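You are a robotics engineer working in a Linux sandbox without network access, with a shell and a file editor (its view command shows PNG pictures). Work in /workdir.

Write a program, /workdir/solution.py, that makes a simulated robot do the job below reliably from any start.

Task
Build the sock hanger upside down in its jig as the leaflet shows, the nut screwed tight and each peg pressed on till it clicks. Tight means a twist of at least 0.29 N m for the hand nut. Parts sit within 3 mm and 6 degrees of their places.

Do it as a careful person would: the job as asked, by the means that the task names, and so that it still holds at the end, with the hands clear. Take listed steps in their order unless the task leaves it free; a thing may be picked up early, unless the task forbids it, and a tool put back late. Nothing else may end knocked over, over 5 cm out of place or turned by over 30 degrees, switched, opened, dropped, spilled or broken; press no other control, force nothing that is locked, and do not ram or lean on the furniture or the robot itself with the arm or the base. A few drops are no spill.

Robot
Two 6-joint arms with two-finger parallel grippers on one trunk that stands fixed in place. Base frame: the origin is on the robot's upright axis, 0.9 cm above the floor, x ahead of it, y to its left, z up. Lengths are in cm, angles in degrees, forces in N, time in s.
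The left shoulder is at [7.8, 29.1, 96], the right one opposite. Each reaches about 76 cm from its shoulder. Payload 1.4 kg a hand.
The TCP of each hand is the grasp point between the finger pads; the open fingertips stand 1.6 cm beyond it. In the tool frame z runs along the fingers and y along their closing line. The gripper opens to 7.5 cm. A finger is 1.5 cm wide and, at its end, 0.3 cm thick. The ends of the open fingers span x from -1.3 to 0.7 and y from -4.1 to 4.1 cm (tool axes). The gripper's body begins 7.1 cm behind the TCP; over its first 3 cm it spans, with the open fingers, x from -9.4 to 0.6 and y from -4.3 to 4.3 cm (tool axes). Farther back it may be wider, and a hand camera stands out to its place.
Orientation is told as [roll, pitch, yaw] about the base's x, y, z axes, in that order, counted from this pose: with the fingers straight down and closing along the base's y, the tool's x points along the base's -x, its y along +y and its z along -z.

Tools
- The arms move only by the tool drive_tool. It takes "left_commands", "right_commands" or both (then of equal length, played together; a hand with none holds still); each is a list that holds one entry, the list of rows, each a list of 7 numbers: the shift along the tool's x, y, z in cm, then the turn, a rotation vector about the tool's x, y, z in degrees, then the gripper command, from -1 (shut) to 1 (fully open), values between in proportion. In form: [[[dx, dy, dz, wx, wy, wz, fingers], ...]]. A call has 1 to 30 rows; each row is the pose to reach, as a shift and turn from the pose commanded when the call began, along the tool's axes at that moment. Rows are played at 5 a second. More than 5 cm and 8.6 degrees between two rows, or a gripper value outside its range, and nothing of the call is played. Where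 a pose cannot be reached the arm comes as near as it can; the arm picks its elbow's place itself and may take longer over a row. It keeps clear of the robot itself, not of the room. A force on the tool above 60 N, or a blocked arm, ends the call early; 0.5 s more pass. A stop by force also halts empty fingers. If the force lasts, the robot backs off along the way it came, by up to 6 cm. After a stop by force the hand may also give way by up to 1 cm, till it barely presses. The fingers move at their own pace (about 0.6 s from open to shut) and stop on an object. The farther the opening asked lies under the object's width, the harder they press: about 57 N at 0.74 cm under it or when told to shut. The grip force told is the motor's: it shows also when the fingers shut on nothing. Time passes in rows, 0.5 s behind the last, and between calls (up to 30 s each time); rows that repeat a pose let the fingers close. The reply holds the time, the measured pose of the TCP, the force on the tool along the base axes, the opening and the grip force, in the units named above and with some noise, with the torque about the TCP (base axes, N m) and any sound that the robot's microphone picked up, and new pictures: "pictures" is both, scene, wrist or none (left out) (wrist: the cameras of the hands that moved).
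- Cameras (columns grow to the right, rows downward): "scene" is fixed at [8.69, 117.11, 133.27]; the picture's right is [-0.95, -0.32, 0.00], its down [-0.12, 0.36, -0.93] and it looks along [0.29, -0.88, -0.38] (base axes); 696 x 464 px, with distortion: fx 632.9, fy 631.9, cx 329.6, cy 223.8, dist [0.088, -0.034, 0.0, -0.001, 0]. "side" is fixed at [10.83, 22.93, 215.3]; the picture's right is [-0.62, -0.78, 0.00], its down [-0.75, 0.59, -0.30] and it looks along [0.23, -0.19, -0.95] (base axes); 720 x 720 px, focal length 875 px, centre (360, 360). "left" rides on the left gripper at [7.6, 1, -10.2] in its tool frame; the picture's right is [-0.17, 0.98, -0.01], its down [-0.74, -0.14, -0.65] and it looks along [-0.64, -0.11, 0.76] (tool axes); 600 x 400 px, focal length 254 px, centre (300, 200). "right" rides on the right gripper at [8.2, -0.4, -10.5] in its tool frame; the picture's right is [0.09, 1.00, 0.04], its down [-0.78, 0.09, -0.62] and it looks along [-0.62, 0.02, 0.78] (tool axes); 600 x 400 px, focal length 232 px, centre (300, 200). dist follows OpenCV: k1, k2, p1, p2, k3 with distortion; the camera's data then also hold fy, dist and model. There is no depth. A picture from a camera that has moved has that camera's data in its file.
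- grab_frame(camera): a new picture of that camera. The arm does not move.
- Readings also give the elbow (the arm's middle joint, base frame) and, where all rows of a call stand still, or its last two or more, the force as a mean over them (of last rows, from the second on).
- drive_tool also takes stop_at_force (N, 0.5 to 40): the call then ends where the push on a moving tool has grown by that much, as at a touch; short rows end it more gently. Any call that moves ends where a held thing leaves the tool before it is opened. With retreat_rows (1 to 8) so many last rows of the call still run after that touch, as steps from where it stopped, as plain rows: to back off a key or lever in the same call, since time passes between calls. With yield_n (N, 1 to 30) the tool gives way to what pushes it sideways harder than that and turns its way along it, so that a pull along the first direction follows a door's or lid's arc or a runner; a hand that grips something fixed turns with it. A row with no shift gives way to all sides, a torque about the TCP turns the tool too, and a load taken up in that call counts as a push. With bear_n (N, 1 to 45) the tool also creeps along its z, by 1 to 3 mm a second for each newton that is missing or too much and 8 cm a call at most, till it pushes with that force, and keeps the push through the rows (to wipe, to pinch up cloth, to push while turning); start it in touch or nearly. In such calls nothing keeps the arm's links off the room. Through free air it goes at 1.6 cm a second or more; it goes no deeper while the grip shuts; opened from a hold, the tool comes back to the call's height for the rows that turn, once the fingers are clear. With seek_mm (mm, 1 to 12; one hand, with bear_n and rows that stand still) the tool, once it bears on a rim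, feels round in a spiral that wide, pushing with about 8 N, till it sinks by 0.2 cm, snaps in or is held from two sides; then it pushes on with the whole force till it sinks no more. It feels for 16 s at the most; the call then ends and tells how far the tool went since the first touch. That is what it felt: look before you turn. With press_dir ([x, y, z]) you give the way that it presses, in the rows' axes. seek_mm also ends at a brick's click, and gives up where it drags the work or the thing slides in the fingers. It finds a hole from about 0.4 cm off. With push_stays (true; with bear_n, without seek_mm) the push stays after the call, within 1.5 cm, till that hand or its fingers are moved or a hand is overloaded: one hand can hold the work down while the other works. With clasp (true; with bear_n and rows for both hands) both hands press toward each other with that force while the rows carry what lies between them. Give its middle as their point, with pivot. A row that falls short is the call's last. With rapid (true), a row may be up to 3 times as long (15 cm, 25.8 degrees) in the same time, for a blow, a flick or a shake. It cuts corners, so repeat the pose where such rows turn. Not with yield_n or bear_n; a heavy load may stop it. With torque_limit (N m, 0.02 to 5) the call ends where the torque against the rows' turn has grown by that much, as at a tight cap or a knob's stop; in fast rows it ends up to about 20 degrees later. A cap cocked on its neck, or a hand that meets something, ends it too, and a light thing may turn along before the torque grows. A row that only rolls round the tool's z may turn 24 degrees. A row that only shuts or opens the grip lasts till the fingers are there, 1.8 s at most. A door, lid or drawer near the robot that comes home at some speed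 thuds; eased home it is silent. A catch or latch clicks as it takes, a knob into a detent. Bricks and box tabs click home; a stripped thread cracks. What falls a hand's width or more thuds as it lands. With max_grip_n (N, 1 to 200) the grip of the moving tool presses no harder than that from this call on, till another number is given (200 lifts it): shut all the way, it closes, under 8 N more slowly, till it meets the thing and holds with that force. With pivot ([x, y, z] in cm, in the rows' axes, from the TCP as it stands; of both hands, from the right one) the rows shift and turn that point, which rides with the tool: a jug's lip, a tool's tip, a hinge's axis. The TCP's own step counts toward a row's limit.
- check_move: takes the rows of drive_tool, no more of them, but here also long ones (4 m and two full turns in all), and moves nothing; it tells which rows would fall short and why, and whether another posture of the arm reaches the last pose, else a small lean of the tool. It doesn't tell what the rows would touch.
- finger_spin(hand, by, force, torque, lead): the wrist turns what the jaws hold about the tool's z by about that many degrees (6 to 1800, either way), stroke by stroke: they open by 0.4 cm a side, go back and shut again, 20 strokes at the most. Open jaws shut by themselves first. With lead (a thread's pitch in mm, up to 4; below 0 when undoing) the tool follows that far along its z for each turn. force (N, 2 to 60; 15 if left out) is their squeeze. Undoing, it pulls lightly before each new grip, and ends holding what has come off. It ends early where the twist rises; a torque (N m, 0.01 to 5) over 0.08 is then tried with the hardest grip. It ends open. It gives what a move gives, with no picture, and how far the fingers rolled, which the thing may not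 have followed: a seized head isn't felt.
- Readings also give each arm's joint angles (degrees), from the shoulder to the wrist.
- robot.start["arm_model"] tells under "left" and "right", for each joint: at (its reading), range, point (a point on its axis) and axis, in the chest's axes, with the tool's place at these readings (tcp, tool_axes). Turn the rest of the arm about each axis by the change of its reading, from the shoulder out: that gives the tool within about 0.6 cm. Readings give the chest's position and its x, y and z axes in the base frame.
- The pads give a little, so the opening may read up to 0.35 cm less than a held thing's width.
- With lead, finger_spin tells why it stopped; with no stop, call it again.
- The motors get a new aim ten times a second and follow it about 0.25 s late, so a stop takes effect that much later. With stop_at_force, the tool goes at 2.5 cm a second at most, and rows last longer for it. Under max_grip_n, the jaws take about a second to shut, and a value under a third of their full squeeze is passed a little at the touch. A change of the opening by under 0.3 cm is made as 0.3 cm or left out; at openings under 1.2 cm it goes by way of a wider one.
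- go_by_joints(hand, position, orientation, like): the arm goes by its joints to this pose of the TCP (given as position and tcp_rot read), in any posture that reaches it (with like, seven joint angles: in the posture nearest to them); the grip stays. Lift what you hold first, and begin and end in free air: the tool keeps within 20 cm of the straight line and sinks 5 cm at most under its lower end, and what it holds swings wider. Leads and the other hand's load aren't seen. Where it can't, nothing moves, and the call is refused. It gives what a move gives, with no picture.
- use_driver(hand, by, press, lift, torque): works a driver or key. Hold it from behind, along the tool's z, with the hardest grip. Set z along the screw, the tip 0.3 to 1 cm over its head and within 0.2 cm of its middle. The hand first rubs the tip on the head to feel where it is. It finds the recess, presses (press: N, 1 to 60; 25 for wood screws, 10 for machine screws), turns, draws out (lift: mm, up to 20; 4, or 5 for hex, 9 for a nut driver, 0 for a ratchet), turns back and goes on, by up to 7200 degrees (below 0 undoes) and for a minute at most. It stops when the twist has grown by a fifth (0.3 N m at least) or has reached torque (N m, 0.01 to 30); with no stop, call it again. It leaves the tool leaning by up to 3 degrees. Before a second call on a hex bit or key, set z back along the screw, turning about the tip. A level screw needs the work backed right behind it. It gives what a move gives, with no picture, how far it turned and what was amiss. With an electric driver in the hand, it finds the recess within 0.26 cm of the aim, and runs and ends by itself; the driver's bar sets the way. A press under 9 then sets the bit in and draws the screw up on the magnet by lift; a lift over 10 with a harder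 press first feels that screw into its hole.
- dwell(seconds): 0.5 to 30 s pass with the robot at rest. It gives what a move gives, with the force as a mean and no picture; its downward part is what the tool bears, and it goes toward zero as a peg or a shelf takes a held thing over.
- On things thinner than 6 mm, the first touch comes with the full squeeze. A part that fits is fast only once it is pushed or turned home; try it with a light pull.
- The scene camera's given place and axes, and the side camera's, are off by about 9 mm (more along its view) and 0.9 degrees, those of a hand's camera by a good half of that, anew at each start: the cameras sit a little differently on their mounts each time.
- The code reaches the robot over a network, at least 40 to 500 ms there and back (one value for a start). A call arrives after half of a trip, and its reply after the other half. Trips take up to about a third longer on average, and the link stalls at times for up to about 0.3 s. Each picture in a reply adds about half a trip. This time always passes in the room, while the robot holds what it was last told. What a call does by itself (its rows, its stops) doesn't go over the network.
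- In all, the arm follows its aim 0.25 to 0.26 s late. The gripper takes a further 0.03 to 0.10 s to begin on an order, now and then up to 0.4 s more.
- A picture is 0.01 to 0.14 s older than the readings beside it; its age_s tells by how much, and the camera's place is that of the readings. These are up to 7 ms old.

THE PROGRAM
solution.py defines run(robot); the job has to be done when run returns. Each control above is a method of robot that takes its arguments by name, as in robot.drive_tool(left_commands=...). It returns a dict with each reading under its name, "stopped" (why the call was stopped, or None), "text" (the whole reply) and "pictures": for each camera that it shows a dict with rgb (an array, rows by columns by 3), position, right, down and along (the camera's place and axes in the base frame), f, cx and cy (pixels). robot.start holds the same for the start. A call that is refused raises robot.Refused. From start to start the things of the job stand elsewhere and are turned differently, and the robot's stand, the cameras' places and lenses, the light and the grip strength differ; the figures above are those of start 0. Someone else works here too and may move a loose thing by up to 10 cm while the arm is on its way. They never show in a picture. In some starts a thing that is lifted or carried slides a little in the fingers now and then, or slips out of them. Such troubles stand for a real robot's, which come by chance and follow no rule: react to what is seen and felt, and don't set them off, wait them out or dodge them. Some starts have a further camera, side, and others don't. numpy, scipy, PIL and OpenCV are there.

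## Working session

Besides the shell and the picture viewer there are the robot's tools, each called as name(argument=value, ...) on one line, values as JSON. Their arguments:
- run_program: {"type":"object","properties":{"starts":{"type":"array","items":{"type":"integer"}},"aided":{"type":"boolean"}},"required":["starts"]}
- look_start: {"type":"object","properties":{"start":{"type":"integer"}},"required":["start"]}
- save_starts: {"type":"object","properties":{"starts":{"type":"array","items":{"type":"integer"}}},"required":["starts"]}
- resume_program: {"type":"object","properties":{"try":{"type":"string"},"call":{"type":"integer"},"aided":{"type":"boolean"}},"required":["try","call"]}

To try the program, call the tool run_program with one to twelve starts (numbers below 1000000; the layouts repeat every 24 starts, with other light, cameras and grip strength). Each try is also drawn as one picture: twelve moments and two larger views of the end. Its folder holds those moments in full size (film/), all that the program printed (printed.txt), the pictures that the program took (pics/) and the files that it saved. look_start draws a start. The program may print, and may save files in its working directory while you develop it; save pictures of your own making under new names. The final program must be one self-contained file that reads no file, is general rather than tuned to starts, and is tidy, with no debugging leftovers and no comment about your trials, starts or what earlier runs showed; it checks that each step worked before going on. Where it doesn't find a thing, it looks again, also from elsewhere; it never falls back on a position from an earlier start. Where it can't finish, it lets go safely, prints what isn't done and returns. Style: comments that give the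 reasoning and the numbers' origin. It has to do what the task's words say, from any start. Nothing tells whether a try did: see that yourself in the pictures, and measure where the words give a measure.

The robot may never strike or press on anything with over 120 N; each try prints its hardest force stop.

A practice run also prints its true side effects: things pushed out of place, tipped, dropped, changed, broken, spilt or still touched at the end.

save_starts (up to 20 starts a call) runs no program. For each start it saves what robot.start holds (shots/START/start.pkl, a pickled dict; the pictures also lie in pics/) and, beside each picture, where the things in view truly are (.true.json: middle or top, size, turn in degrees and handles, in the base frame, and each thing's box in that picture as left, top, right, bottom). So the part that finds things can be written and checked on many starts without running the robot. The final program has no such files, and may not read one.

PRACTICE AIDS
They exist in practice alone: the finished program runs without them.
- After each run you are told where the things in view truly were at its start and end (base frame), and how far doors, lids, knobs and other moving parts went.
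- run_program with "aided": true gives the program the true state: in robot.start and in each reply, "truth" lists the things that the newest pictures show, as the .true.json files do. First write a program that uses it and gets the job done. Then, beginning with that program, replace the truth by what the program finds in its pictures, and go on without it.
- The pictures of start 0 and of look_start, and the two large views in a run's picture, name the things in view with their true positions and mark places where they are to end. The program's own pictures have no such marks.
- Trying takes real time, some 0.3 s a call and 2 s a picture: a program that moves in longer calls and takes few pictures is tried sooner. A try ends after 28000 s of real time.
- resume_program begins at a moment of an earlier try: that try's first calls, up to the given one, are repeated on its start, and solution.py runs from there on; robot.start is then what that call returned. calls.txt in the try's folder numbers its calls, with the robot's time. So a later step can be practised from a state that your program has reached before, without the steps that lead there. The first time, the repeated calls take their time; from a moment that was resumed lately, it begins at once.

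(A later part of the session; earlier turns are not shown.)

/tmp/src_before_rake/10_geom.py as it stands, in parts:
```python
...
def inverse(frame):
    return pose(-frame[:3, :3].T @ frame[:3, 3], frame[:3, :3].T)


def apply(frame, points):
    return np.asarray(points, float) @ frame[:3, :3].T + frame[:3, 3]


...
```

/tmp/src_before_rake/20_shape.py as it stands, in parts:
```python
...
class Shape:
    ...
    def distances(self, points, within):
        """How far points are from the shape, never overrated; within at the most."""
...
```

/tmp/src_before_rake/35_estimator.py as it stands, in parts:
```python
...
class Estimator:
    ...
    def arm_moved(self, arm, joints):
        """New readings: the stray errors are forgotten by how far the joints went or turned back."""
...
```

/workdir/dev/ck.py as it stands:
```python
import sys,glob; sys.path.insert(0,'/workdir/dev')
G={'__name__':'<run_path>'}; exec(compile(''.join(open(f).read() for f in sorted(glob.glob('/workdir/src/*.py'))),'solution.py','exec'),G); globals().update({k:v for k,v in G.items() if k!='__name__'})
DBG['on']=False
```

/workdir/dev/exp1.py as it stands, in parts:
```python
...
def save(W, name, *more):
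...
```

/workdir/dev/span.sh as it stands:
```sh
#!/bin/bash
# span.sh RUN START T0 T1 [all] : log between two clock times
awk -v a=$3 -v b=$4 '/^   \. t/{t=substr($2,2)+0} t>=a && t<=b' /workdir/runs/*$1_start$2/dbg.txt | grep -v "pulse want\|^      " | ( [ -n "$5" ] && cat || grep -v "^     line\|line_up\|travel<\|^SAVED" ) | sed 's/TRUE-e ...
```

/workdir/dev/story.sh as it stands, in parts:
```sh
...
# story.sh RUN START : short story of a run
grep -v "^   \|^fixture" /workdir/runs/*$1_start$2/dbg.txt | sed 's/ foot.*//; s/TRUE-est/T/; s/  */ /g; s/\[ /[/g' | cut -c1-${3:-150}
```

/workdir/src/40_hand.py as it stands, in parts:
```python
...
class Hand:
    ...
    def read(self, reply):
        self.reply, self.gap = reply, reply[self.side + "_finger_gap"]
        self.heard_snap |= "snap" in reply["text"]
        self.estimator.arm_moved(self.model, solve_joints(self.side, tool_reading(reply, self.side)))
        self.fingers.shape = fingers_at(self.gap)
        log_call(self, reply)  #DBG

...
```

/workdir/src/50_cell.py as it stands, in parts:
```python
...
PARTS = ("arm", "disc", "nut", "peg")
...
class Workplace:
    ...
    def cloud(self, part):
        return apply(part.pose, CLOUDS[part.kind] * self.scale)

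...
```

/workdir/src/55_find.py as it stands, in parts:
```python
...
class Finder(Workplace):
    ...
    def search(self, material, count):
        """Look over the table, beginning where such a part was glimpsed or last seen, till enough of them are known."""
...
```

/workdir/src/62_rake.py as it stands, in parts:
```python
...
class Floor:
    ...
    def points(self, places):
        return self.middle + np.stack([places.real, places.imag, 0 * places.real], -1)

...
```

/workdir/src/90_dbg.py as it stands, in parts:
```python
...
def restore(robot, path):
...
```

```bash
cd /workdir && python - <<'EOF'
import re
cur=None;line=''
for l in open('/tmp/pegl.txt'):
    w=l.split()
    if w[0]!=cur: cur=w[0]; print('\n==',cur)
    if w[1]=='SNAP': print('SNAP'); continue
    m=re.search(r'\[([^\]]*)\]',l); v=list(map(float,m.group(1).split())); f=re.search(r'foot \[([\d.]+)',l)
    if cur[:3] in('028','034'): print('%s %.2f/%.2f/%s'%(w[1][0],(v[0]**2+v[1]**2)**.5,v[2],f and f.group(1)[1:]),end='  ')
EOF
```

```text
== 025_start1
SNAP
SNAP
SNAP
SNAP
SNAP
SNAP

== 025_start3
SNAP
SNAP
SNAP
SNAP
SNAP
SNAP
SNAP
SNAP
SNAP

== 027_start1
SNAP
SNAP
SNAP

== 027_start12
SNAP
SNAP
SNAP
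SNAP

== 028_start1
l 0.15/0.92/4.5  s 0.23/0.74/4.3  l 0.14/1.12/4.4  s 0.11/1.02/4.4  l 0.50/1.40/4.6  l 0.11/1.22/4.5  s 0.08/1.03/4.3  SNAP
l 0.09/0.97/4.5  s 0.09/0.84/4.3  l 0.06/1.00/4.4  s 0.08/0.87/4.3  l 0.04/1.03/4.5  s 0.06/1.01/4.5  l 0.03/1.05/4.4  s 0.06/0.90/4.3  l 0.35/1.23/4.6  s 0.38/1.21/4.6  l 0.33/1.27/4.6  s 0.34/1.27/4.6  l 0.26/1.27/4.6  s 0.26/1.25/4.6  l 0.02/1.18/4.5  s 0.15/1.02/4.3  SNAP
l 0.08/1.08/4.5  s 0.06/0.89/4.3  l 0.07/1.07/4.5  s 0.06/0.89/4.3  l 0.01/1.01/4.4  s 0.03/0.88/4.3  l 0.01/1.00/4.4  s 0.06/0.87/4.3  l 0.09/1.07/4.4  s 0.07/0.95/4.3  l 0.36/1.24/4.6  s 0.35/1.20/4.6  l 0.11/1.08/4.5  s 0.04/0.93/4.3  l 0.09/1.13/4.5  s 0.05/0.92/4.3  l 0.34/1.25/4.6  s 0.32/1.21/4.6  l 0.39/1.25/4.6  s 0.34/1.20/4.6  l 0.06/1.08/4.4  s 0.01/0.94/4.3  l 0.09/1.05/4.5  s 0.07/0.89/4.3  l 0.07/1.03/4.4  s 0.06/0.88/4.3  l 0.05/1.03/4.5  s 0.10/0.88/4.4  l 0.08/1.03/4.5  s 0.09/0.85/4.3  l 0.03/1.02/4.5  s 0.10/0.88/4.4  l 0.04/1.02/4.5  s 0.06/0.84/4.3  l 0.10/1.00/4.4  s 0.11/0.88/4.3  l 0.07/1.02/4.5  s 0.10/0.85/4.3  l 0.20/1.15/4.6  s 0.07/0.84/4.3  l 0.05/1.02/4.4  s 0.07/0.86/4.3  l 0.05/1.04/4.5  s 0.07/0.88/4.3  l 0.09/0.90/4.4  s 0.12/0.76/4.3  SNAP
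l 0.13/0.91/4.4  s 0.09/0.75/4.3  SNAP
l 0.17/0.94/4.5  s 0.20/0.84/4.4  l 0.22/1.08/4.6  s 0.20/1.05/4.6  l 0.11/0.94/4.5  s 0.22/0.77/4.3  SNAP
l 0.10/0.83/4.4  s 0.14/0.67/4.3  SNAP
l 0.20/0.87/4.4  s 0.28/0.82/4.3  SNAP
l 0.07/0.86/7.1  s 0.05/0.52/6.8  SNAP

== 028_start12
l 0.17/1.03/4.0  s 0.25/0.63/3.6  SNAP
l 0.11/0.93/4.0  s 0.04/0.53/3.6  SNAP
l 0.08/0.82/3.9  s 0.10/0.56/3.6  SNAP
l 0.56/-0.82/2.1  l 0.55/-0.88/2.0  l 0.60/-0.86/2.0  l 0.61/-0.91/2.0  l 0.75/-1.58/1.3  l 0.94/-1.05/1.9  l 0.64/-0.51/2.5  l 0.36/-0.26/2.8  
== 028_start2
l 0.18/0.90/3.7  s 0.16/0.17/2.9  l 0.19/0.86/3.7  s 0.18/0.78/3.7  l 0.21/0.72/3.6  s 0.18/0.45/3.3  SNAP
l 0.38/1.25/3.8  s 0.37/1.21/3.8  l 0.24/1.11/3.6  s 0.24/0.75/3.2  SNAP
l 0.14/0.90/3.7  s 0.14/0.88/3.7  l 0.12/0.87/3.5  s 0.11/0.84/3.5  l 0.10/0.96/3.7  s 0.11/0.85/3.6  l 0.06/0.96/3.7  s 0.04/0.65/3.4  SNAP
l 0.05/0.50/3.5  SNAP
l 0.18/0.80/3.7  s 0.09/0.43/3.3  SNAP
l 0.04/0.55/3.5  SNAP
l 0.04/0.11/2.9  l 0.09/0.66/5.9  SNAP

== 028_start4
l 0.08/0.83/2.8  s 0.08/0.84/2.8  l 0.08/0.85/2.8  s 0.07/0.83/2.8  l 0.07/0.83/2.8  s 0.03/0.72/2.7  l 0.27/0.97/2.9  s 0.24/0.97/2.9  l 0.20/0.95/2.9  s 0.07/0.74/2.7  l 0.34/1.01/3.0  s 0.28/0.98/2.9  l 0.04/0.80/2.7  s 0.05/0.59/2.5  SNAP
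l 0.06/0.96/2.8  s 0.07/0.68/2.5  SNAP
l 0.07/1.18/2.8  s 0.11/1.17/2.8  l 0.06/1.19/2.7  s 0.01/0.97/2.5  SNAP
l 0.07/1.05/2.9  s 0.08/1.05/2.8  l 0.22/1.04/2.8  s 0.22/1.03/2.8  l 0.14/1.06/2.7  s 0.16/1.05/2.7  l 0.16/1.08/2.8  s 0.17/1.04/2.8  l 0.31/1.24/2.9  s 0.33/1.22/2.9  l 0.14/1.09/2.8  s 0.14/1.08/2.8  l 0.12/1.25/2.9  s 0.12/1.24/2.9  l 0.09/1.23/2.9  s 0.18/1.19/2.9  l 0.42/1.25/2.9  s 0.25/1.01/2.7  SNAP
l 0.12/0.91/2.9  s 0.08/0.83/2.8  l 0.19/1.02/2.9  s 0.19/1.01/2.9  l 0.21/0.95/2.9  s 0.11/0.76/2.7  SNAP
l 0.23/1.07/2.8  s 0.27/0.98/2.8  l 0.28/1.25/2.9  s 0.28/1.07/2.8  l 0.16/1.18/2.9  s 0.25/0.93/2.7  l 0.18/1.08/2.8  s 0.28/0.94/2.7  l 0.06/1.19/2.9  s 0.23/0.96/2.7  l 0.17/1.12/2.8  s 0.29/0.93/2.7  l 0.13/1.24/2.9  s 0.18/1.18/2.9  l 0.18/1.14/2.8  s 0.35/0.95/2.7  l 0.30/1.24/2.9  s 0.14/1.14/2.9  l 0.07/1.26/3.0  s 0.10/1.19/3.0  l 0.24/0.91/2.8  s 0.30/0.91/2.8  l 0.08/0.90/2.7  s 0.07/0.78/2.6  l 0.14/1.03/3.0  s 0.20/0.91/2.8  l 0.26/1.04/2.9  s 0.25/1.03/2.9  l 0.17/1.01/2.9  s 0.12/1.01/2.8  l 0.04/1.03/3.0  s 0.24/1.03/2.9  l 0.11/1.05/2.9  s 0.13/1.04/2.9  l 0.42/0.99/2.8  s 0.40/0.88/2.7  l 0.29/0.85/2.8  s 0.34/0.84/2.8  l 0.31/0.91/2.9  s 0.31/0.85/2.8  l 0.17/0.91/2.9  s 0.26/0.74/2.7  l 0.23/0.91/2.8  s 0.28/0.79/2.7  l 0.11/0.92/2.9  s 0.22/0.79/2.7  l 0.04/0.96/2.9  s 0.21/0.79/2.7  l 0.09/0.96/2.9  s 0.25/0.75/2.7  l 0.09/1.02/2.9  s 0.18/0.83/2.7  l 0.07/1.00/2.9  s 0.20/0.80/2.7  l 0.08/0.97/2.9  s 0.23/0.80/2.7  l 0.11/0.98/2.9  s 0.26/0.79/2.7  l 0.07/1.01/2.9  s 0.28/0.78/2.7  l 0.32/0.92/2.8  s 0.30/0.82/2.7  l 0.07/0.98/2.9  s 0.25/0.77/2.7  l 0.02/1.04/3.0  s 0.21/0.83/2.8  l 0.02/1.01/2.9  s 0.23/0.82/2.7  l 0.09/0.96/2.9  s 0.25/0.81/2.7  l 0.06/0.99/2.9  s 0.25/0.82/2.7  l 0.19/0.94/2.9  s 0.29/0.77/2.7  l 0.13/0.96/2.9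  s 0.29/0.77/2.7  l 0.09/0.99/2.9  s 0.28/0.80/2.7  l 0.12/0.95/2.9  s 0.29/0.79/2.7  l 0.09/1.03/2.9  s 0.14/0.94/2.8  l 0.17/0.89/2.8  s 0.17/0.89/2.8  l 0.15/0.87/2.8  s 0.16/0.85/2.8  l 0.14/0.91/2.8  s 0.16/0.77/2.7  l 0.04/0.91/2.8  s 0.14/0.72/2.6  SNAP
l 0.10/0.99/2.8  s 0.09/0.96/2.8  l 0.02/0.96/2.8  s 0.05/0.90/2.8  l 0.10/0.94/2.7  s 0.06/0.83/2.6  l 0.01/0.95/2.8  s 0.04/0.82/2.7  l 0.04/0.95/2.8  s 0.05/0.84/2.7  l 0.28/1.11/2.9  s 0.33/1.04/2.9  l 0.04/0.93/2.7  s 0.08/0.77/2.6  l 0.02/0.95/2.8  s 0.07/0.80/2.7  l 0.06/0.96/2.8  s 0.11/0.86/2.7  l 0.02/0.95/2.8  s 0.05/0.87/2.8  l 0.05/1.00/2.9  s 0.06/0.83/2.7  l 0.05/0.94/2.8  s 0.06/0.79/2.7  l 0.15/0.86/2.7  s 0.18/0.73/2.7  SNAP
l 0.37/1.10/2.9  s 0.41/1.11/2.9  l 0.44/1.09/2.9  s 0.52/0.83/2.7  l 0.35/1.10/2.9  s 0.43/1.09/2.9  l 0.12/1.11/2.9  s 0.14/1.10/2.9  l 0.11/1.12/2.9  s 0.17/1.12/2.9  l 0.28/0.96/2.8  s 0.27/0.95/2.8  l 0.07/0.82/2.8  s 0.09/0.54/2.6  SNAP
l 0.16/0.96/5.3  s 0.15/0.91/5.2  l 0.06/0.92/5.1  s 0.04/0.70/4.9  SNAP

== 034_start0
l 0.15/0.54/2.6  s 0.22/0.32/2.3  SNAP
l 0.04/0.78/2.5  s 0.06/0.57/2.3  SNAP
l 0.08/0.89/2.7  s 0.06/0.51/2.4  SNAP
l 0.06/0.94/2.7  s 0.04/0.51/2.3  SNAP
l 0.14/0.86/2.7  s 0.19/0.47/2.4  SNAP
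l 0.14/0.89/2.8  s 0.21/0.56/2.4  SNAP
l 0.18/1.03/2.8  s 0.16/0.85/2.7  SNAP

== 034_start12
l 0.03/0.69/3.8  s 0.03/0.39/3.5  SNAP
l 0.09/0.78/3.8  s 0.12/0.44/3.5  SNAP
l 0.08/0.79/3.8  s 0.05/0.49/3.5  SNAP
l 0.09/1.24/4.0  s 0.12/0.73/3.5  SNAP
l 0.06/0.83/3.9  s 0.04/0.48/3.7  p 0.09/0.46/3.5  SNAP
l 0.10/0.73/3.8  s 0.10/0.43/3.5  SNAP
l 0.09/0.69/3.7  s 0.15/0.36/3.4  SNAP
l 0.06/0.78/3.8  s 0.05/0.48/3.6  SNAP
l 0.06/0.57/6.4  s 0.07/0.17/6.0  l 0.06/0.18/6.0  l 0.05/0.19/6.0  l 0.04/0.19/6.1  l 0.07/0.14/6.1  
== 034_start7
l 0.10/0.61/4.2  s 0.14/0.04/3.7  l 0.17/0.83/4.4  s 0.30/0.01/3.7  l 0.22/1.01/4.6  s 0.24/1.01/4.6  l 0.16/0.96/4.5  s 0.21/0.98/4.5  l 0.18/0.97/4.5  s 0.22/0.63/4.1  SNAP
l 0.04/0.65/4.3  s 0.05/0.24/3.9  SNAP
l 0.23/1.04/4.5  s 0.29/0.65/4.1  SNAP
l 0.41/1.27/4.5  s 0.47/0.77/4.0  SNAP
l 0.03/0.63/4.4  s 0.08/0.22/4.0  SNAP
l 0.05/0.62/4.5  s 0.07/0.13/4.0  l 0.11/0.21/4.1  l 0.12/0.27/4.1  SNAP
l 0.09/1.09/7.1  s 0.07/0.53/6.5  SNAP
```

```bash
cd /workdir && dev/span.sh 034 0 1464 1486 all | head -30; dev/span.sh 034 0 1593 1616 all | head -30
```

```text
 . t1464.5 l move<let_go [59.81 19.31 89.07] lag [0. -1.2 -2.2 3.1 0.3 0. ] F [-0.5, -0.7, -3.4] gap 2.36 
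 CONFIRM 0.92/0.94 0.72/0.77 shift 0.17 T [0.19 -0.12 0.07] tilt 2/0 foot [82.0, 87.4]
SAVED blue1.0 clock 1464.5
PICK peg blue left (2.85, -0.47, 0, -12) (20, 0) [42.61 25.87 74.1 ] cost 5.0 seat
 . t1469.7 l travel<pick [50.25 17.99 92.76] lag [-0.2 2.3 -2.7 2.2 1.5 2.2] F [-13.7, 2.0, -4.3] gap 3.94 
 . t1474.2 l travel<pick [43.29 23.29 78.58] lag [-0. 1.8 -0.2 -0.7 0.6 0.4] F [-0.1, 0.6, 3.0] gap 3.94 
 . t1475.7 l move<settle [43.53 23.45 76.78] lag [-0. 1.8 0.2 -0.9 0.9 1. ] F [0.4, 0.8, 3.6] gap 3.94 
 . t1477.3 l move<pick [44.28 23.15 75.88] lag [0.3 3. 0.5 0. -1.2 1.2] F [-1.2, -1.0, 5.6] gap 3.94 
 . t1478.4 l move<settle [44.27 23.06 75.95] lag [-0.1 2.7 -0.8 2.2 1.1 0.5] F [-10.2, 4.4, 3.1] gap 3.94 
 . t1479.5 l move<settle [44.22 23.23 75.97] lag [0.3 2.7 0.9 2.1 1. -0.5] F [1.0, -1.1, 4.6] gap 3.94 
 . t1480.8 l move<settle [44.22 23.1 75.97] lag [0.3 2.6 1. 2. -1.2 1.1] F [-0.2, 0.9, 4.4] gap 3.94 
 . t1482.0 l move<settle [44.21 23.21 75.95] lag [0.3 2.6 0.9 2.1 1.2 1. ] F [2.1, -1.6, 5.3] gap 3.94 ['the left forearm leant on something, up to 4 N']
 at grasp err [0.71 -0.22 0.73] T [0.43 -0.06 -0.09] tilt 93/92 foot [72.8, 74.9]
SETBACK the fingers do not get around the peg
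 . t1482.9 l relax<recover<persist [44.25 23.09 76.01] lag [0.3 0.2 -0.2 0.3 -0.2 -0. ] F [4.1, -1.0, 0.6] gap 3.94 ['the left forearm leant on something, up to 4 N']
 . t1484.2 l grip<recover<persist [44.26 23.08 75.99] lag [0.3 0.2 -0.3 0.6 -0.2 0.1] F [7.2, -2.8, -0.5] gap 5.24 
 . t1485.6 l move<recover [44.16 23.11 79.32] lag [0.1 -1.4 -2.1 2.6 0. -0.1] F [0.6, 1.0, -3.4] gap 5.24 
PICK peg blue right (2.85, -0.47, 0, -32) (40, 0) [59.39 -7.82 74.13] cost 9.0 seat
 . t1593.0 l travel<inspect [40.38 26.85 81.75] lag [0.2 1.3 0.1 -1.7 -1.5 1.8] F [0.7, -0.1, 3.4] gap 7.44 
 . t1593.8 l travel<inspect [40.9 26.43 81.62] lag [-0.2 1.5 -0.1 -0.5 -1.4 1.3] F [0.7, 1.3, 4.0] gap 7.44 
PICK peg blue left (2.85, -0.47, 0, -12) (20, 0) [42.56 25.97 74.16] cost 3.9 seat
 . t1595.2 r rest<travel<pick [15.82 -47.38 102.72] lag [0.1 -0. -0. 0. -0.1 0. ] F [0.4, 0.6, -0.1] gap 2.36 
 . t1599.6 l travel<pick [43.32 23.37 78.74] lag [-0. 1.8 0.1 -1. 0.6 0.1] F [-0.4, 0.9, 3.8] gap 3.94 
 . t1601.1 l move<settle [43.39 23.43 76.92] lag [0.5 1.7 0.2 -1.2 1. 0.1] F [0.3, -0.8, 2.6] gap 3.94 
 . t1602.5 l move<pick [44.21 23.25 76.03] lag [0.5 2.9 0.7 -0.5 -1.4 0.1] F [-0.5, -0.6, 4.7] gap 3.94 
 . t1603.6 l move<settle [44.22 23.25 75.94] lag [0.2 2.5 0.9 2.3 -0.6 0.2] F [-5.5, 1.0, 3.9] gap 3.94 
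 . t1604.7 l move<settle [44.23 23.24 75.94] lag [0.2 2.6 0.8 2.4 -0.3 0.9] F [-1.0, 0.0, 4.0] gap 3.94 
 . t1605.8 l move<settle [44.21 23.27 75.94] lag [0.4 2.6 0.8 2.4 -0.2 -0.7] F [0.5, -1.1, 3.9] gap 3.94 
 . t1606.9 l move<settle [44.23 23.27 75.93] lag [0.2 2.6 0.7 2.4 -0.2 1.1] F [1.1, 0.2, 4.0] gap 3.94 
 at grasp err [0.72 -0.22 0.65] T [0.42 -0.12 -0.15] tilt 93/92 foot [72.8, 74.9]
SETBACK the fingers do not get around the peg
 . t1607.9 l relax<recover<persist [44.29 23.19 75.98] lag [0.2 0.2 -0.3 0.3 -0.1 0.1] F [3.5, -1.2, -0.1] gap 3.94 
 . t1609.2 l grip<recover<persist [44.3 23.18 75.98] lag [0.2 0.2 -0.3 0.4 -0.1 0.1] F [6.2, -1.9, -0.7] gap 5.24 
 . t1610.5 l move<recover [44.38 23.16 79.48] lag [0.1 -1.5 -1.4 2.1 -0.1 -0. ] F [0.3, 0.4, -4.0] gap 5.24 
 . t1615.4 l travel<inspect [41.53 23. 82.48] lag [0.3 1.7 0. -0.9 0.3 -0.2] F [0.2, -0.4, 4.1] gap 7.44 
PICK peg blue left (2.85, -0.47, 0, -12) (20, 0) [42.56 25.96 74.16] cost 6.0 seat
```

```bash
cd /workdir && for s in 10 0 12 7; do echo == $s; awk '/^  stroke/{printf "\n%s ", $0} /^     twist/{printf "%s ", $2} /left the tool/{printf "LEFT"} /^  TIGHT/{printf "\n%s\n", $0}' runs/034_start$s/dbg.txt | sed 's/TRUE-est.*tilt/tilt/; s/  */ /g; s/\[ /[/g; s/stroke//; s/\/-\?[0-9]* foot//' | tail -n +$([ $s = 10 ] && echo 13 || echo 15); done
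```

```text
== 10
  [-0.02 -0.07 0.21] tilt 0/1 yaw 135.0 [84.1, 86.6] -4 -6 -1 -2 -0 1 1 -3 -1 3 
  [-0.02 -0.07 0.18] tilt 0/1 yaw -5.0 [84.1, 86.6] -0 -4 -5 -1 -1 0 -3 3 -0 1 
  [-0.02 -0.08 0.13] tilt 0/1 yaw -145.0 [84.0, 86.5] -1 -4 -1 -0 -1 1 -1 1 2 7 
  [-0.02 -0.07 0.1 ] tilt 0/1 yaw 77.0 [84.0, 86.5] -0 1 8 13 20 34 47 26 48 38 
  [-0.03 -0.07 0.09] tilt 0/1 yaw -13.0 [83.9, 86.5] 46 18 33 28 39 34 34 34 40 40 
  [-0.04 -0.07 0.09] tilt 0/1 yaw -17.0 [83.9, 86.5] 41 30 33 35 30 44 19 LEFTLEFT
  [0.01 -0.03 0.1 ] tilt 0/1 yaw -25.0 [83.9, 86.5] 28 30 19 41 29 43 34 38 32 33 
  [0.01 -0.04 0.07] tilt 0/1 yaw -30.0 [83.9, 86.5] 27 46 29 44 37 37 39 29 46 30 
  [0. -0.03 0.08] tilt 0/1 yaw -35.0 [83.9, 86.5] 30 40 35 30 37 25 43 25 40 28 
  [-0.01 -0.03 0.08] tilt 0/1 yaw -40.0 [83.9, 86.5] 39 24 39 23 48 30 42 32 36 34 
  [-0.02 -0.04 0.07] tilt 0/1 yaw -45.0 [83.9, 86.5] 39 22 46 28 42 31 37 35 30 39 
  [-0.02 -0.05 0.08] tilt 0/1 yaw -49.0 [83.9, 86.5] 43 30 32 40 33 39 26 LEFTLEFT
  [-0.01 -0.04 0.1 ] tilt 0/1 yaw -53.0 [83.9, 86.5] 37 29 31 41 24 41 28 43 27 47 
  [-0.01 -0.04 0.09] tilt 0/1 yaw -55.0 [83.9, 86.5] 34 36 24 42 23 46 29 39 32 40 
  [-0.01 -0.04 0.08] tilt 0/1 yaw -58.0 [83.9, 86.5] 25 43 28 42 32 48 33 38 39 27 
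  [-0.01 -0.05 0.07] tilt 0/1 yaw -61.0 [83.9, 86.5] 23 40 33 36 17 LEFTLEFT
  [-0.01 -0.04 0.09] tilt 0/1 yaw -62.0 [83.9, 86.5] 25 45 33 36 39 33 40 32 41 32 
  [-0.01 -0.03 0.08] tilt 0/1 yaw -64.0 [83.9, 86.5] 28 41 33 34 36 33 42 25 40 27 
  [-0.02 -0.03 0.07] tilt 0/1 yaw -66.0 [83.9, 86.5] 27 35 33 30 44 33 LEFTLEFT
  [-0.02 -0.02 0.09] tilt 0/1 yaw -69.0 [83.9, 86.5] 30 38 40 27 43 21 47 26 43 27 
  [-0.02 -0.02 0.08] tilt 0/1 yaw -70.0 [83.9, 86.5] 37 35 41 26 48 27 LEFTLEFT
  [-0. -0. 0.09] tilt 0/1 yaw -72.0 [83.9, 86.5] 37 24 40 23 46 28 52 31 40 34 
  [-0. -0. 0.07] tilt 0/1 yaw -73.0 [83.9, 86.5] 39 21 38 34 49 31 44 31 34 41 
  [-0.01 -0.01 0.08] tilt 0/1 yaw -76.0 [83.9, 86.4] 45 27 42 33 37 20 LEFTLEFT
  [-0.03 -0.02 0.1 ] tilt 0/1 yaw -77.0 [83.9, 86.4] 41 29 38 35 32 39 32 43 32 40 
  [-0.02 -0.03 0.09] tilt 0/1 yaw -79.0 [83.9, 86.5] 52 30 37 34 30 39 29 38 28 43 
  [-0.02 -0.03 0.08] tilt 0/1 yaw -81.0 [83.9, 86.5] 44 30 35 33 29 39 22 44 28 36 
  [-0.02 -0.04 0.08] tilt 0/1 yaw -82.0 [83.9, 86.5] 41 37 33 39 26 LEFTLEFT== 0
  [-0.02 -0.05 0.31] tilt 0/1 yaw -170.0 [83.0, 85.6] 3 -0 2 4 1 2 0 1 -0 0 
  [-0.03 -0.05 0.26] tilt 0/1 yaw 50.0 [83.0, 85.6] 2 2 0 -0 0 -0 -0 1 2 -0 
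  [-0.02 -0.06 0.22] tilt 0/1 yaw -90.0 [82.9, 85.5] -5 -6 -1 -7 -7 -1 -1 -1 3 5 
  [-0.02 -0.06 0.17] tilt 0/1 yaw 130.0 [82.9, 85.5] 5 -2 -4 -1 -4 -3 -3 1 2 4 
  [-0.02 -0.05 0.12] tilt 0/1 yaw -9.0 [82.8, 85.4] 3 0 2 6 6 9 12 19 23 42 
  [-0.02 -0.06 0.09] tilt 0/1 yaw -145.0 [82.8, 85.4] 38 54 54 29 61 
 TIGHT [0.01 -0.02 0.09] tilt 0/1 yaw -164.0 [82.8, 85.4]
== 12
  [0.02 -0.04 0.2 ] tilt 0/2 yaw -151.0 [84.2, 86.9] 6 1 1 -0 -2 -0 -3 1 -4 
  [0.03 -0.05 0.17] tilt 0/2 yaw 83.0 [84.1, 86.9] 4 -1 -0 -5 -1 -0 2 2 5 
  [0.03 -0.06 0.12] tilt 0/2 yaw -42.0 [84.1, 86.8] -4 -0 -1 -3 0 3 2 10 11 
  [0.03 -0.04 0.11] tilt 0/2 yaw -167.0 [84.0, 86.8] 16 25 32 46 48 73 
 TIGHT [0.07 -0.02 0.09] tilt 0/2 yaw 114.0 [84.0, 86.8]
== 7
  [0.05 -0.12 0.27] tilt 0/0 yaw -150.0 [84.7, 87.4] 11 8 10 5 10 9 9 9 10 
  [0.06 -0.11 0.23] tilt 0/0 yaw 84.0 [84.7, 87.3] 4 8 2 7 5 1 2 5 1 
  [0.06 -0.11 0.19] tilt 0/0 yaw -43.0 [84.6, 87.3] 0 -0 -4 2 -2 -0 -5 -1 -3 
  [0.07 -0.12 0.14] tilt 0/0 yaw -169.0 [84.6, 87.2] 4 3 0 -1 2 -2 0 2 6 
  [0.08 -0.12 0.11] tilt 0/0 yaw 70.0 [84.6, 87.2] 12 16 17 24 38 45 67 
 TIGHT [0.05 0.03 0.1 ] tilt 0/0 yaw -23.0 [84.5, 87.2]
```

```bash
cd /workdir && dev/span.sh 034 10 925 1010 all | sed 's/turn_till<tighten<fill//' | awk '/twist/{printf " %s\n",$2; next} {printf "%s%s", (p?"\n":""), $0; p=0} !/^ \. t[0-9.]* l  /{printf "\n"}' | cut -c1-170 | head -60; ls runs/034_start10; grep -n "grip_force" runs/034_start10/*.txt | head -3
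```

```text
 . t925.1 l tighten<fill [50.51 5.46 85.92] lag [-0.6 1.6 -1.4 2.6 2.2 -2.5] F [-6.6, 7.8, -1.1] gap 4.47 
 . t927.2 l tighten<fill [50.73 5.47 85.83] lag [-0.7 1.3 -0.5 1.1 1.3 -1.3] F [-4.8, 7.1, 0.1] gap 4.47 
 stroke [-0.02 -0.07 0.1 ] T [0.48 -0.26 0.01] tilt 0/1 foot [84.0, 86.5]
 . t928.5 l pulse<settle<tighten [50.59 5.33 85.92] lag [-0.1 0.1 0.5 -0.7 -0.2 -0.2] F [3.7, -4.4, 2.1] gap 4.47 
 at grasp err [0.13 0.06 0.03] T [0.48 -0.26 0.01] tilt 0/1 foot [84.0, 86.5]
 . t929.9 l grip<shut<tighten [50.6 5.33 85.92] lag [-0.1 0.1 0.3 -0.4 -0.3 -0.3] F [2.5, -1.8, 0.6] gap 2.43 
 . t931.4 l turn_till<tighten [50.41 5.49 85.96] lag [0.2 -1.6 1.5 -2.2 -2.6 1.3] F [8.0, -9.7, 3.0] gap 2.43 
 -0
 . t933.0 l turn_till<tighten [50.35 5.64 85.92] lag [0.3 -1.5 1.4 -2. -2.6 1.3] F [6.2, -7.9, 1.6] gap 2.43 
 1
 . t934.6 l turn_till<tighten [50.33 5.83 85.91] lag [0.3 -1.4 1.4 -2. -2.8 1.8] F [6.0, -6.4, 1.6] gap 2.43 
 8
 . t936.2 l turn_till<tighten [50.35 6.04 85.93] lag [0.2 -1.2 1.2 -1.8 -2.9 2.1] F [5.0, -5.9, 1.2] gap 2.43 
 13
 . t937.8 l turn_till<tighten [50.42 6.21 85.93] lag [0.2 -1.1 1.1 -1.8 -3. 2.4] F [4.2, -4.6, 1.0] gap 2.43 
 20
 . t939.3 l turn_till<tighten [50.5 6.41 85.84] lag [0.2 1.9 -1.3 1.5 -3.2 3.3] F [-10.6, 4.1, 2.8] gap 2.43 
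 34
 . t941.3 l turn_till<tighten [50.63 6.52 85.83] lag [0.1 1.8 -0.9 1.1 -3.2 4. ] F [-10.2, 3.6, 1.3] gap 2.46 
 47
 . t943.1 l turn_till<tighten [50.85 6.52 85.82] lag [0.1 1.7 -0.9 1.4 -2.5 2.8] F [-9.8, 2.2, 0.4] gap 2.49 
 26
 . t944.6 l turn_till<tighten [51.01 6.41 85.76] lag [0.2 1.8 -1.1 2.2 -2.6 4. ] F [-11.0, 0.8, 0.6] gap 2.46 
 48
 . t946.2 l turn_till<tighten [51.1 6.32 85.73] lag [0.2 1.7 -1. 2. -1.8 3.5] F [-13.0, 0.4, 0.1] gap 2.49 
 38
 . t947.1 l relax<tighten<fill [51.09 6.27 85.8 ] lag [-0. 0.2 0.3 -0.6 -0.1 -0.2] F [3.9, -0.8, 0.6] gap 2.49 
 . t948.5 l grip<tighten<fill [51.09 6.3 85.79] lag [-0.1 0.2 0.1 -0.5 -0.1 -0.2] F [5.0, -1.2, 1.1] gap 4.47 
 . t953.5 l tighten<fill [50.45 5.57 85.87] lag [-0.6 1.7 -1.6 2.6 2.2 -2.4] F [-8.2, 7.3, 0.5] gap 4.47 
 . t955.6 l tighten<fill [50.49 5.55 85.79] lag [-0.6 1.6 -1.2 1.1 1.2 -1.4] F [-10.2, 12.5, -2.3] gap 4.47 
 stroke [-0.03 -0.07 0.09] T [0.56 -0.27 0.02] tilt 0/1 foot [83.9, 86.5]
 . t956.9 l pulse<settle<tighten [50.6 5.41 85.8 ] lag [-0.2 -0.2 0.5 -0.5 -0.2 0.2] F [5.9, -5.9, 0.7] gap 4.47 
 . t958.1 l pulse<settle<tighten [50.56 5.43 85.73] lag [-0.2 -0. 0.2 -0.5 -0.3 -0.1] F [1.7, -2.3, 1.0] gap 4.47 
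 . t959.2 l pulse<settle<tighten [50.44 5.27 85.84] lag [-0.2 0.3 -0.1 -0.3 0.1 -0. ] F [-6.1, 5.5, -0.9] gap 4.47 
 at grasp err [-0.04 -0.02 -0.04] T [0.56 -0.27 0.02] tilt 0/1 foot [83.9, 86.5]
 . t960.6 l grip<shut<tighten [50.44 5.27 85.83] lag [-0.1 0.3 -0.1 -0.2 -0. 0. ] F [-6.2, 5.5, 0.6] gap 2.43 
 . t962.1 l turn_till<tighten [50.37 5.47 85.85] lag [0.2 -1.6 1.5 -2.8 -2.2 4. ] F [6.3, -8.4, 2.1] gap 2.49 
 46
 . t963.9 l turn_till<tighten [50.34 5.66 85.84] lag [0.3 -1.4 1.1 -1.8 -2.7 2.4] F [6.2, -7.6, 1.2] gap 2.46 
 18
 . t965.6 l turn_till<tighten [50.51 5.84 85.8 ] lag [0.1 -1.5 1.1 -1.4 -2.8 3.2] F [6.4, -6.0, 0.5] gap 2.46 
 33
 . t967.4 l turn_till<tighten [50.72 5.98 85.85] lag [0.1 -1.5 1.1 -0.6 -3. 2.9] F [7.2, -6.0, 0.1] gap 2.49 
 28
 . t969.2 l turn_till<tighten [50.9 6. 85.83] lag [0.2 -1.7 1.1 -0. -3.2 3.5] F [7.5, -5.4, 0.0] gap 2.46 
 39
 . t971.0 l turn_till<tighten [50.79 6.2 85.82] lag [0.2 -1.5 -1.1 2.4 -3.2 3.3] F [-2.4, 0.1, -4.5] gap 2.49 
 34
 . t972.7 l turn_till<tighten [50.88 6.34 85.74] lag [0.2 1.4 -0.8 1.9 -2.9 3.2] F [-9.0, 1.8, 0.4] gap 2.46 
 34
 . t974.4 l turn_till<tighten [50.94 6.39 85.7 ] lag [0.2 1.5 -1. 2. -2.8 3.3] F [-10.4, 1.0, 1.4] gap 2.49 
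 34
 . t975.9 l turn_till<tighten [51.03 6.25 85.68] lag [0.4 1.7 -1.3 2.7 -2.4 3.6] F [-9.1, 0.1, 0.5] gap 2.43 
 40
 . t977.5 l turn_till<tighten [51.09 6.2 85.61] lag [0.3 1.6 -1.2 2.4 -1.6 3.6] F [-12.0, 1.0, 0.0] gap 2.49 
 40
 . t978.5 l relax<tighten<fill [51.07 6.17 85.6 ] lag [-0. 0.3 -0.2 -0.1 -0.1 -0.2] F [-8.4, 2.4, -0.9] gap 2.49 
 . t979.8 l grip<tighten<fill [51.1 6.17 85.63] lag [-0. 0.2 -0. -0.2 -0.1 -0.2] F [2.2, -1.1, 0.6] gap 4.5 
 . t984.8 l tighten<fill [50.5 5.59 85.86] lag [-0.6 1.6 -1.6 2.7 2.1 -2.4] F [-7.6, 7.8, -0.8] gap 4.5 
 . t986.7 l tighten<fill [50.67 5.42 85.8 ] lag [-0.5 1.5 -1.1 1.6 1.1 -1.4] F [-10.0, 11.3, -0.8] gap 4.5 
calls.txt
dark0.5.pkl
dbg.txt
film
film.png
lead.txt
orange1.0.pkl
pics
printed.txt
solution.py
stock.pkl
teal1.0.pkl
teal2.0.pkl
teal3.0.pkl
teal4.0.pkl
v
```

View /workdir/runs/034_start0/film.png

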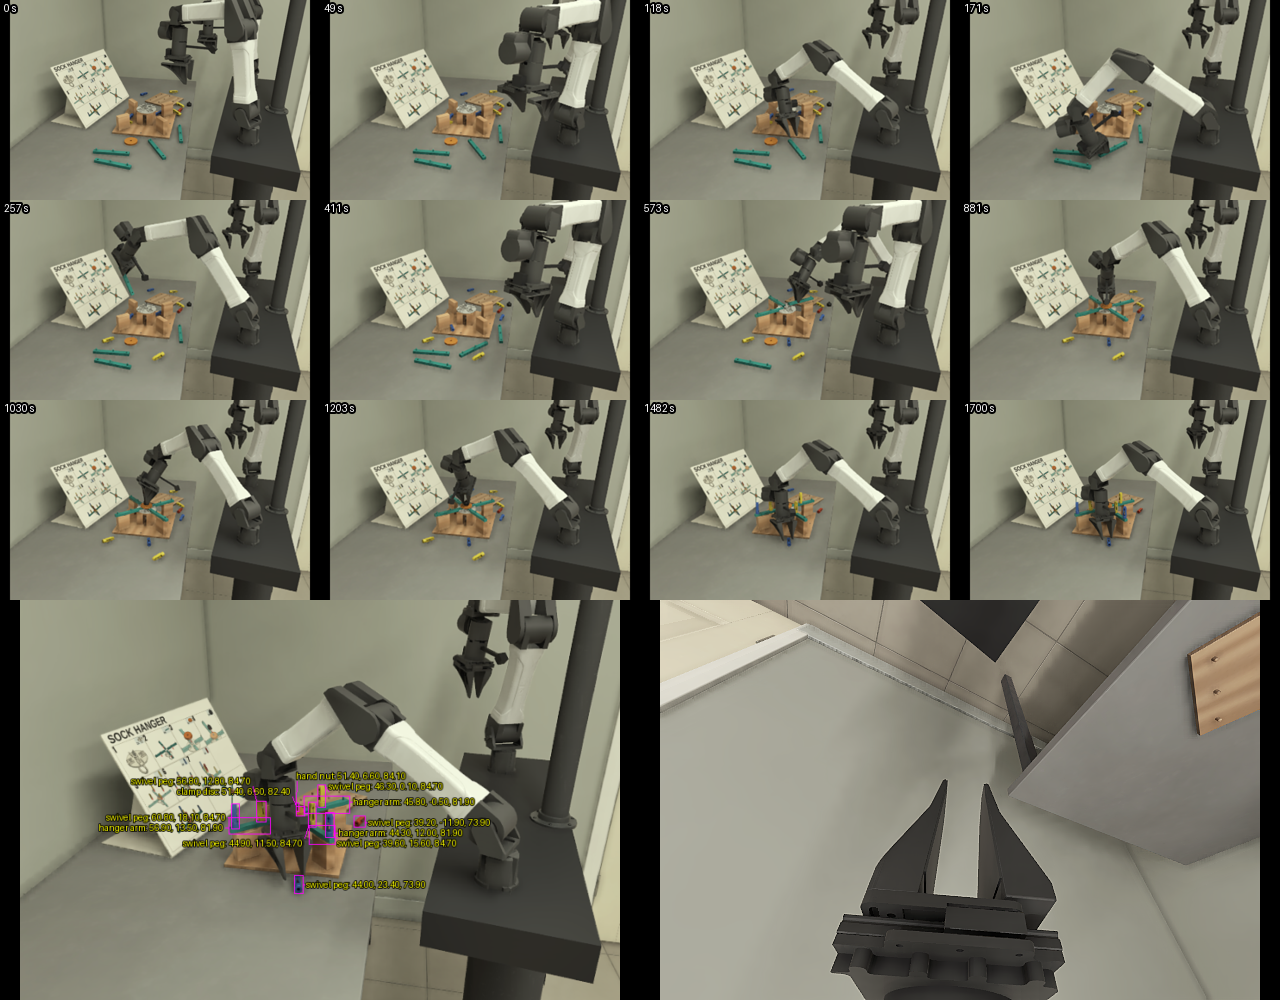

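```bash
cd /workdir && cat src/10_geom.py | sed -n 60,144p; ls runs/034_start0/film; tail -3 runs/034_start0/lead.txt
```

```text
def cross_matrix(v):
    return np.array([[0, -v[2], v[1]], [v[2], 0, -v[0]], [-v[1], v[0], 0]])


def heading(vector):
    return math.atan2(vector[1], vector[0]) / RAD


def angle_between(a, b):
    return math.acos(np.clip(unit(a) @ unit(b), -1, 1)) / RAD


def swing(a, b):
    """The smallest rotation vector that lays direction a on direction b."""
    return unit(np.cross(a, b)) * angle_between(a, b)


def ramp(value, zero, one):
    return np.clip((value - zero) / (one - zero), 0, 1)


# ---------------------------------------------------------------------------
# The arms' kinematics. The link lengths are those of robot.start["arm_model"].
# Joints are counted alike for both arms: all zero with the upper arm upright
# and the forearm and the fingers pointing ahead.
# ---------------------------------------------------------------------------

MOUNT = {"left": np.array([6.0, 30.0, 96.0]), "right": np.array([6.0, -30.0, 96.0])}
SHOULDER, UPPER_ARM, FOREARM, WRIST = 2.0, 26.4, np.array([24.5, 0.0, 6.0]), 7.4
MAX_SPAN = 51.2  # from the shoulder to the wrist's first joint
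WRIST_TO_TCP = np.array([4.4, 0.0, 16.63])
TOOL_AT_ZERO = np.array([[0, 0, 1.0], [0, 1, 0], [-1, 0, 0]])
JOINT_MIN = np.array([-140.0, -88, -64, -88, -88, -118])  # the elbow's is 12 degrees short of straight
JOINT_MAX = np.array([140.0, 118, 85, 88, 88, 118])


def chain(side, joints):
    """The TCP's pose, and a point on and the direction of each joint's axis."""
    yaw = turn(Z * joints[0])
    shoulder = MOUNT[side] + yaw[:, 0] * SHOULDER
    link = yaw @ turn(Y * joints[1])
    elbow = shoulder + link[:, 2] * UPPER_ARM
    link = link @ turn(Y * joints[2])
    cuff = elbow + link @ FOREARM
    pitch = link @ turn(Y * joints[3])
    wrist = cuff + pitch[:, 0] * WRIST
    link = pitch @ turn(Z * joints[4])
    tool = link @ turn(X * joints[5]) @ TOOL_AT_ZERO
    points = np.array([MOUNT[side], shoulder, elbow, cuff, wrist, wrist])
    axes = np.array([Z, yaw[:, 1], yaw[:, 1], yaw[:, 1], pitch[:, 2], link[:, 0]])
    return pose(wrist + tool @ WRIST_TO_TCP, tool), points, axes


def jacobian(side, joints, point):
    """Shift of a point that rides with the tool, and the tool's turn, per degree of each joint."""
    _, points, axes = chain(side, joints)
    return np.vstack([np.cross(axes, point - points).T * RAD, axes.T])


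def solve_joints(side, tools):
    """Closed-form inverse kinematics, elbow up, for one pose or many. Out of reach, it falls short."""
    axes = tools[..., :3, :3]
    x, y, z = np.moveaxis(tools[..., :3, 3] - axes @ WRIST_TO_TCP - MOUNT[side], -1, 0)
    yaw = np.arctan2(y, x)
    first, second, third = np.moveaxis(axes @ TOOL_AT_ZERO.T, (-2, -1), (0, 1))
    ahead, aside = np.cos(yaw) * first + np.sin(yaw) * second, np.cos(yaw) * second - np.sin(yaw) * first
    pitch = np.arctan2(-third[0], ahead[0])
    out, up = np.hypot(x, y) - SHOULDER - WRIST * np.cos(pitch), z + WRIST * np.sin(pitch)
    upper, fore, span = UPPER_ARM, norm(FOREARM), np.minimum(np.hypot(out, up), MAX_SPAN)
    shoulder = np.arctan2(out, up) - np.arccos(np.clip((upper**2 + span**2 - fore**2) / (2 * upper * span), -1, 1))
    elbow = np.arcsin(np.clip((upper**2 + fore**2 - span**2) / (2 * upper * fore), -1, 1)) + math.asin(FOREARM[2] / fore)
    return np.stack([yaw, shoulder, elbow, pitch - shoulder - elbow,
                     np.arcsin(np.clip(aside[0], -1, 1)), np.arctan2(-aside[2], aside[1])], -1) / RAD


def joint_room(joints):
    """How far the nearest joint is from its end; a nearly straight elbow, which steers badly, counts less."""
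    return np.minimum((joints - JOINT_MIN - (0, 0, 8, 0, 0, 0)) * (1, 1, 0.5, 1, 1, 1), JOINT_MAX - joints).min(-1)


def tool_axes(yaw, tilt):
    """Fingers closing level, leaning out by tilt (camera side down) toward the heading yaw."""
    return turn(Z * yaw) @ turn(-Y * tilt) @ DOWN


00_0s.png
01_49s.png
02_118s.png
03_171s.png
04_257s.png
05_411s.png
06_573s.png
07_881s.png
08_1030s.png
09_1203s.png
10_1482s.png
11_1700s.png
left -16.84 57.76 -16.75 57.07 6.15 27.48 0.2 2.89 0.78 2.86 0.15 1.18 -0.07 0.0 -0.01 0.03 -0.06 0.22 0.01 1.28 0.4 1.26 -0.03 0.37
left -16.83 57.74 -16.7 57.04 6.13 27.98 0.14 2.92 0.73 2.88 0.1 0.68 0.01 -0.02 0.04 -0.03 -0.02 0.5 0.05 1.28 0.41 1.24 0.0 0.14
left -16.92 57.66 -16.59 56.9 6.15 27.21 0.2 2.99 0.62 3.02 0.04 -0.51 -0.09 -0.07 0.12 -0.14 0.02 -0.77 0.04 1.3 0.36 1.26 0.01 -0.52
```

```bash
cd /workdir && ls runs/034_start0/*.pkl && cat > /tmp/t1.py <<'EOF'
exec(open('/workdir/dev/ck.py').read())
W,=restore(None,'runs/034_start0/blue3.0.pkl')
h=W.hands[0]
W.estimator.arm_moved(h.model,np.array([-16.92,57.66,-16.59,56.9,6.15,27.21]))
tool,pts,room=h.points(h.model.links,3.94)
print(tool, h.model.bracket[:3,3])
for t in W.things:
    if t.holder is not None: continue
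    s=W.scale if t.scales else 1
    d=t.shape.distances(apply(inverse(t.pose),pts)/s,10)*s
    k=(d-room).argmin()
    if d[k]<5: print(t.kind,t.material,t.position,'d %.2f room %.2f'%(d[k],room[k]),'tool pt',apply(inverse(tool),pts[k]))
    if t.kind in PARTS and t.mounted:
        c=apply(inverse(tool),W.cloud(t)); print('    in tool',c.min(0),c.max(0))
EOF
python /tmp/t1.py; python -c "
from PIL import Image
a=Image.open('/workdir/runs/034_start0/film/11_1700s.png'); print(a.size); b=Image.open('/workdir/runs/034_start0/film/08_1030s.png');c=Image.open('/workdir/runs/034_start0/film/01_49s.png')
m=Image.new('RGB',(1500,600)); m.paste(a.crop((220,130,420,370)).resize((500,600),3),(0,0)); m.paste(b.crop((240,90,440,330)).resize((500,600),3),(500,0)); m.paste(c.crop((400,50,650,350)).resize((500,600),3),(1000,0)); m.save('/workdir/pics/m.png')"
```

```text
runs/034_start0/blue1.0.pkl
runs/034_start0/blue2.0.pkl
runs/034_start0/blue3.0.pkl
runs/034_start0/dark0.5.pkl
runs/034_start0/dark1.0.pkl
runs/034_start0/orange1.0.pkl
runs/034_start0/stock.pkl
runs/034_start0/teal1.0.pkl
runs/034_start0/teal2.0.pkl
runs/034_start0/teal3.0.pkl
runs/034_start0/teal4.0.pkl
runs/034_start0/yellow1.0.pkl
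runs/034_start0/yellow2.0.pkl
runs/034_start0/yellow3.0.pkl
runs/034_start0/yellow4.0.pkl
[[-0.68  0.72 -0.12 44.83]
 [ 0.7   0.69  0.17 22.37]
 [ 0.21  0.04 -0.98 75.91]
 [ 0.    0.    0.    1.  ]] [  7.66   0.93 -10.23]
jig wood [51.13  6.77 73.29] d 1.26 room 0.80 tool pt [-9.4 -4.3 -7.1]
hub white [51.13  6.74 80.85] d 0.66 room 0.80 tool pt [-9.4 -4.3 -7.1]
arm teal [56.74 13.68 80.84] d 2.43 room 0.80 tool pt [-9.4  4.3 -9.3]
    in tool [-14.66  -4.46  -9.75] [-11.53  10.03  -7.09]
arm teal [44.14 12.22 80.88] d 1.56 room 0.80 tool pt [-9.4 -4.3 -9.3]
    in tool [-12.69  -9.12  -9.05] [ 1.67 -5.52 -5.08]
    in tool [-29.95  -6.54 -13.25] [-15.58  -3.46  -8.59]
disc orange [51.16  6.79 81.99] d 2.05 room 0.80 tool pt [-9.4 -4.3 -9.3]
    in tool [-16.69  -8.74 -10.74] [-11.13  -3.2   -8.81]
nut dark [51.15  6.74 82.87] d 3.52 room 0.80 tool pt [-9.4 -4.3 -9.3]
    in tool [-15.11  -7.29 -12.69] [-12.3   -4.66  -9.98]
    in tool [-22.68  -5.88 -16.38] [-20.18  -4.04 -10.88]
peg yellow [56.25 13.12 82.04] d 1.32 room 1.50 tool pt [ -9.67   2.26 -12.73]
    in tool [-13.8    1.27 -14.24] [-11.27   3.12  -8.75]
arm teal [45.61 -0.27 80.91] d 4.03 room 0.80 tool pt [-9.4 -4.3 -9.3]
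    in tool [-16.98 -22.13 -11.3 ] [-13.53  -7.65  -8.25]
    in tool [-15.83 -14.98 -15.27] [-13.51 -13.33  -9.79]
peg blue [60.55 18.3  81.91] d 2.98 room 1.50 tool pt [-11.52   5.26 -17.15]
    in tool [-13.14   7.94 -13.7 ] [-10.65   9.65  -8.23]
    in tool [-29.25  -5.13 -17.64] [-26.73  -3.35 -12.14]
peg blue [39.13 15.55 82.1 ] d 2.55 room 0.80 tool pt [ 0.6 -4.3 -9.3]
    in tool [ -0.36  -9.41 -11.92] [ 2.   -7.61 -6.43]
peg yellow [44.76 11.74 82.03] d 1.87 room 0.80 tool pt [-7.97 -4.3  -9.3 ]
    in tool [ -6.93  -7.97 -13.16] [-4.57 -6.36 -7.67]
(640, 400)
```

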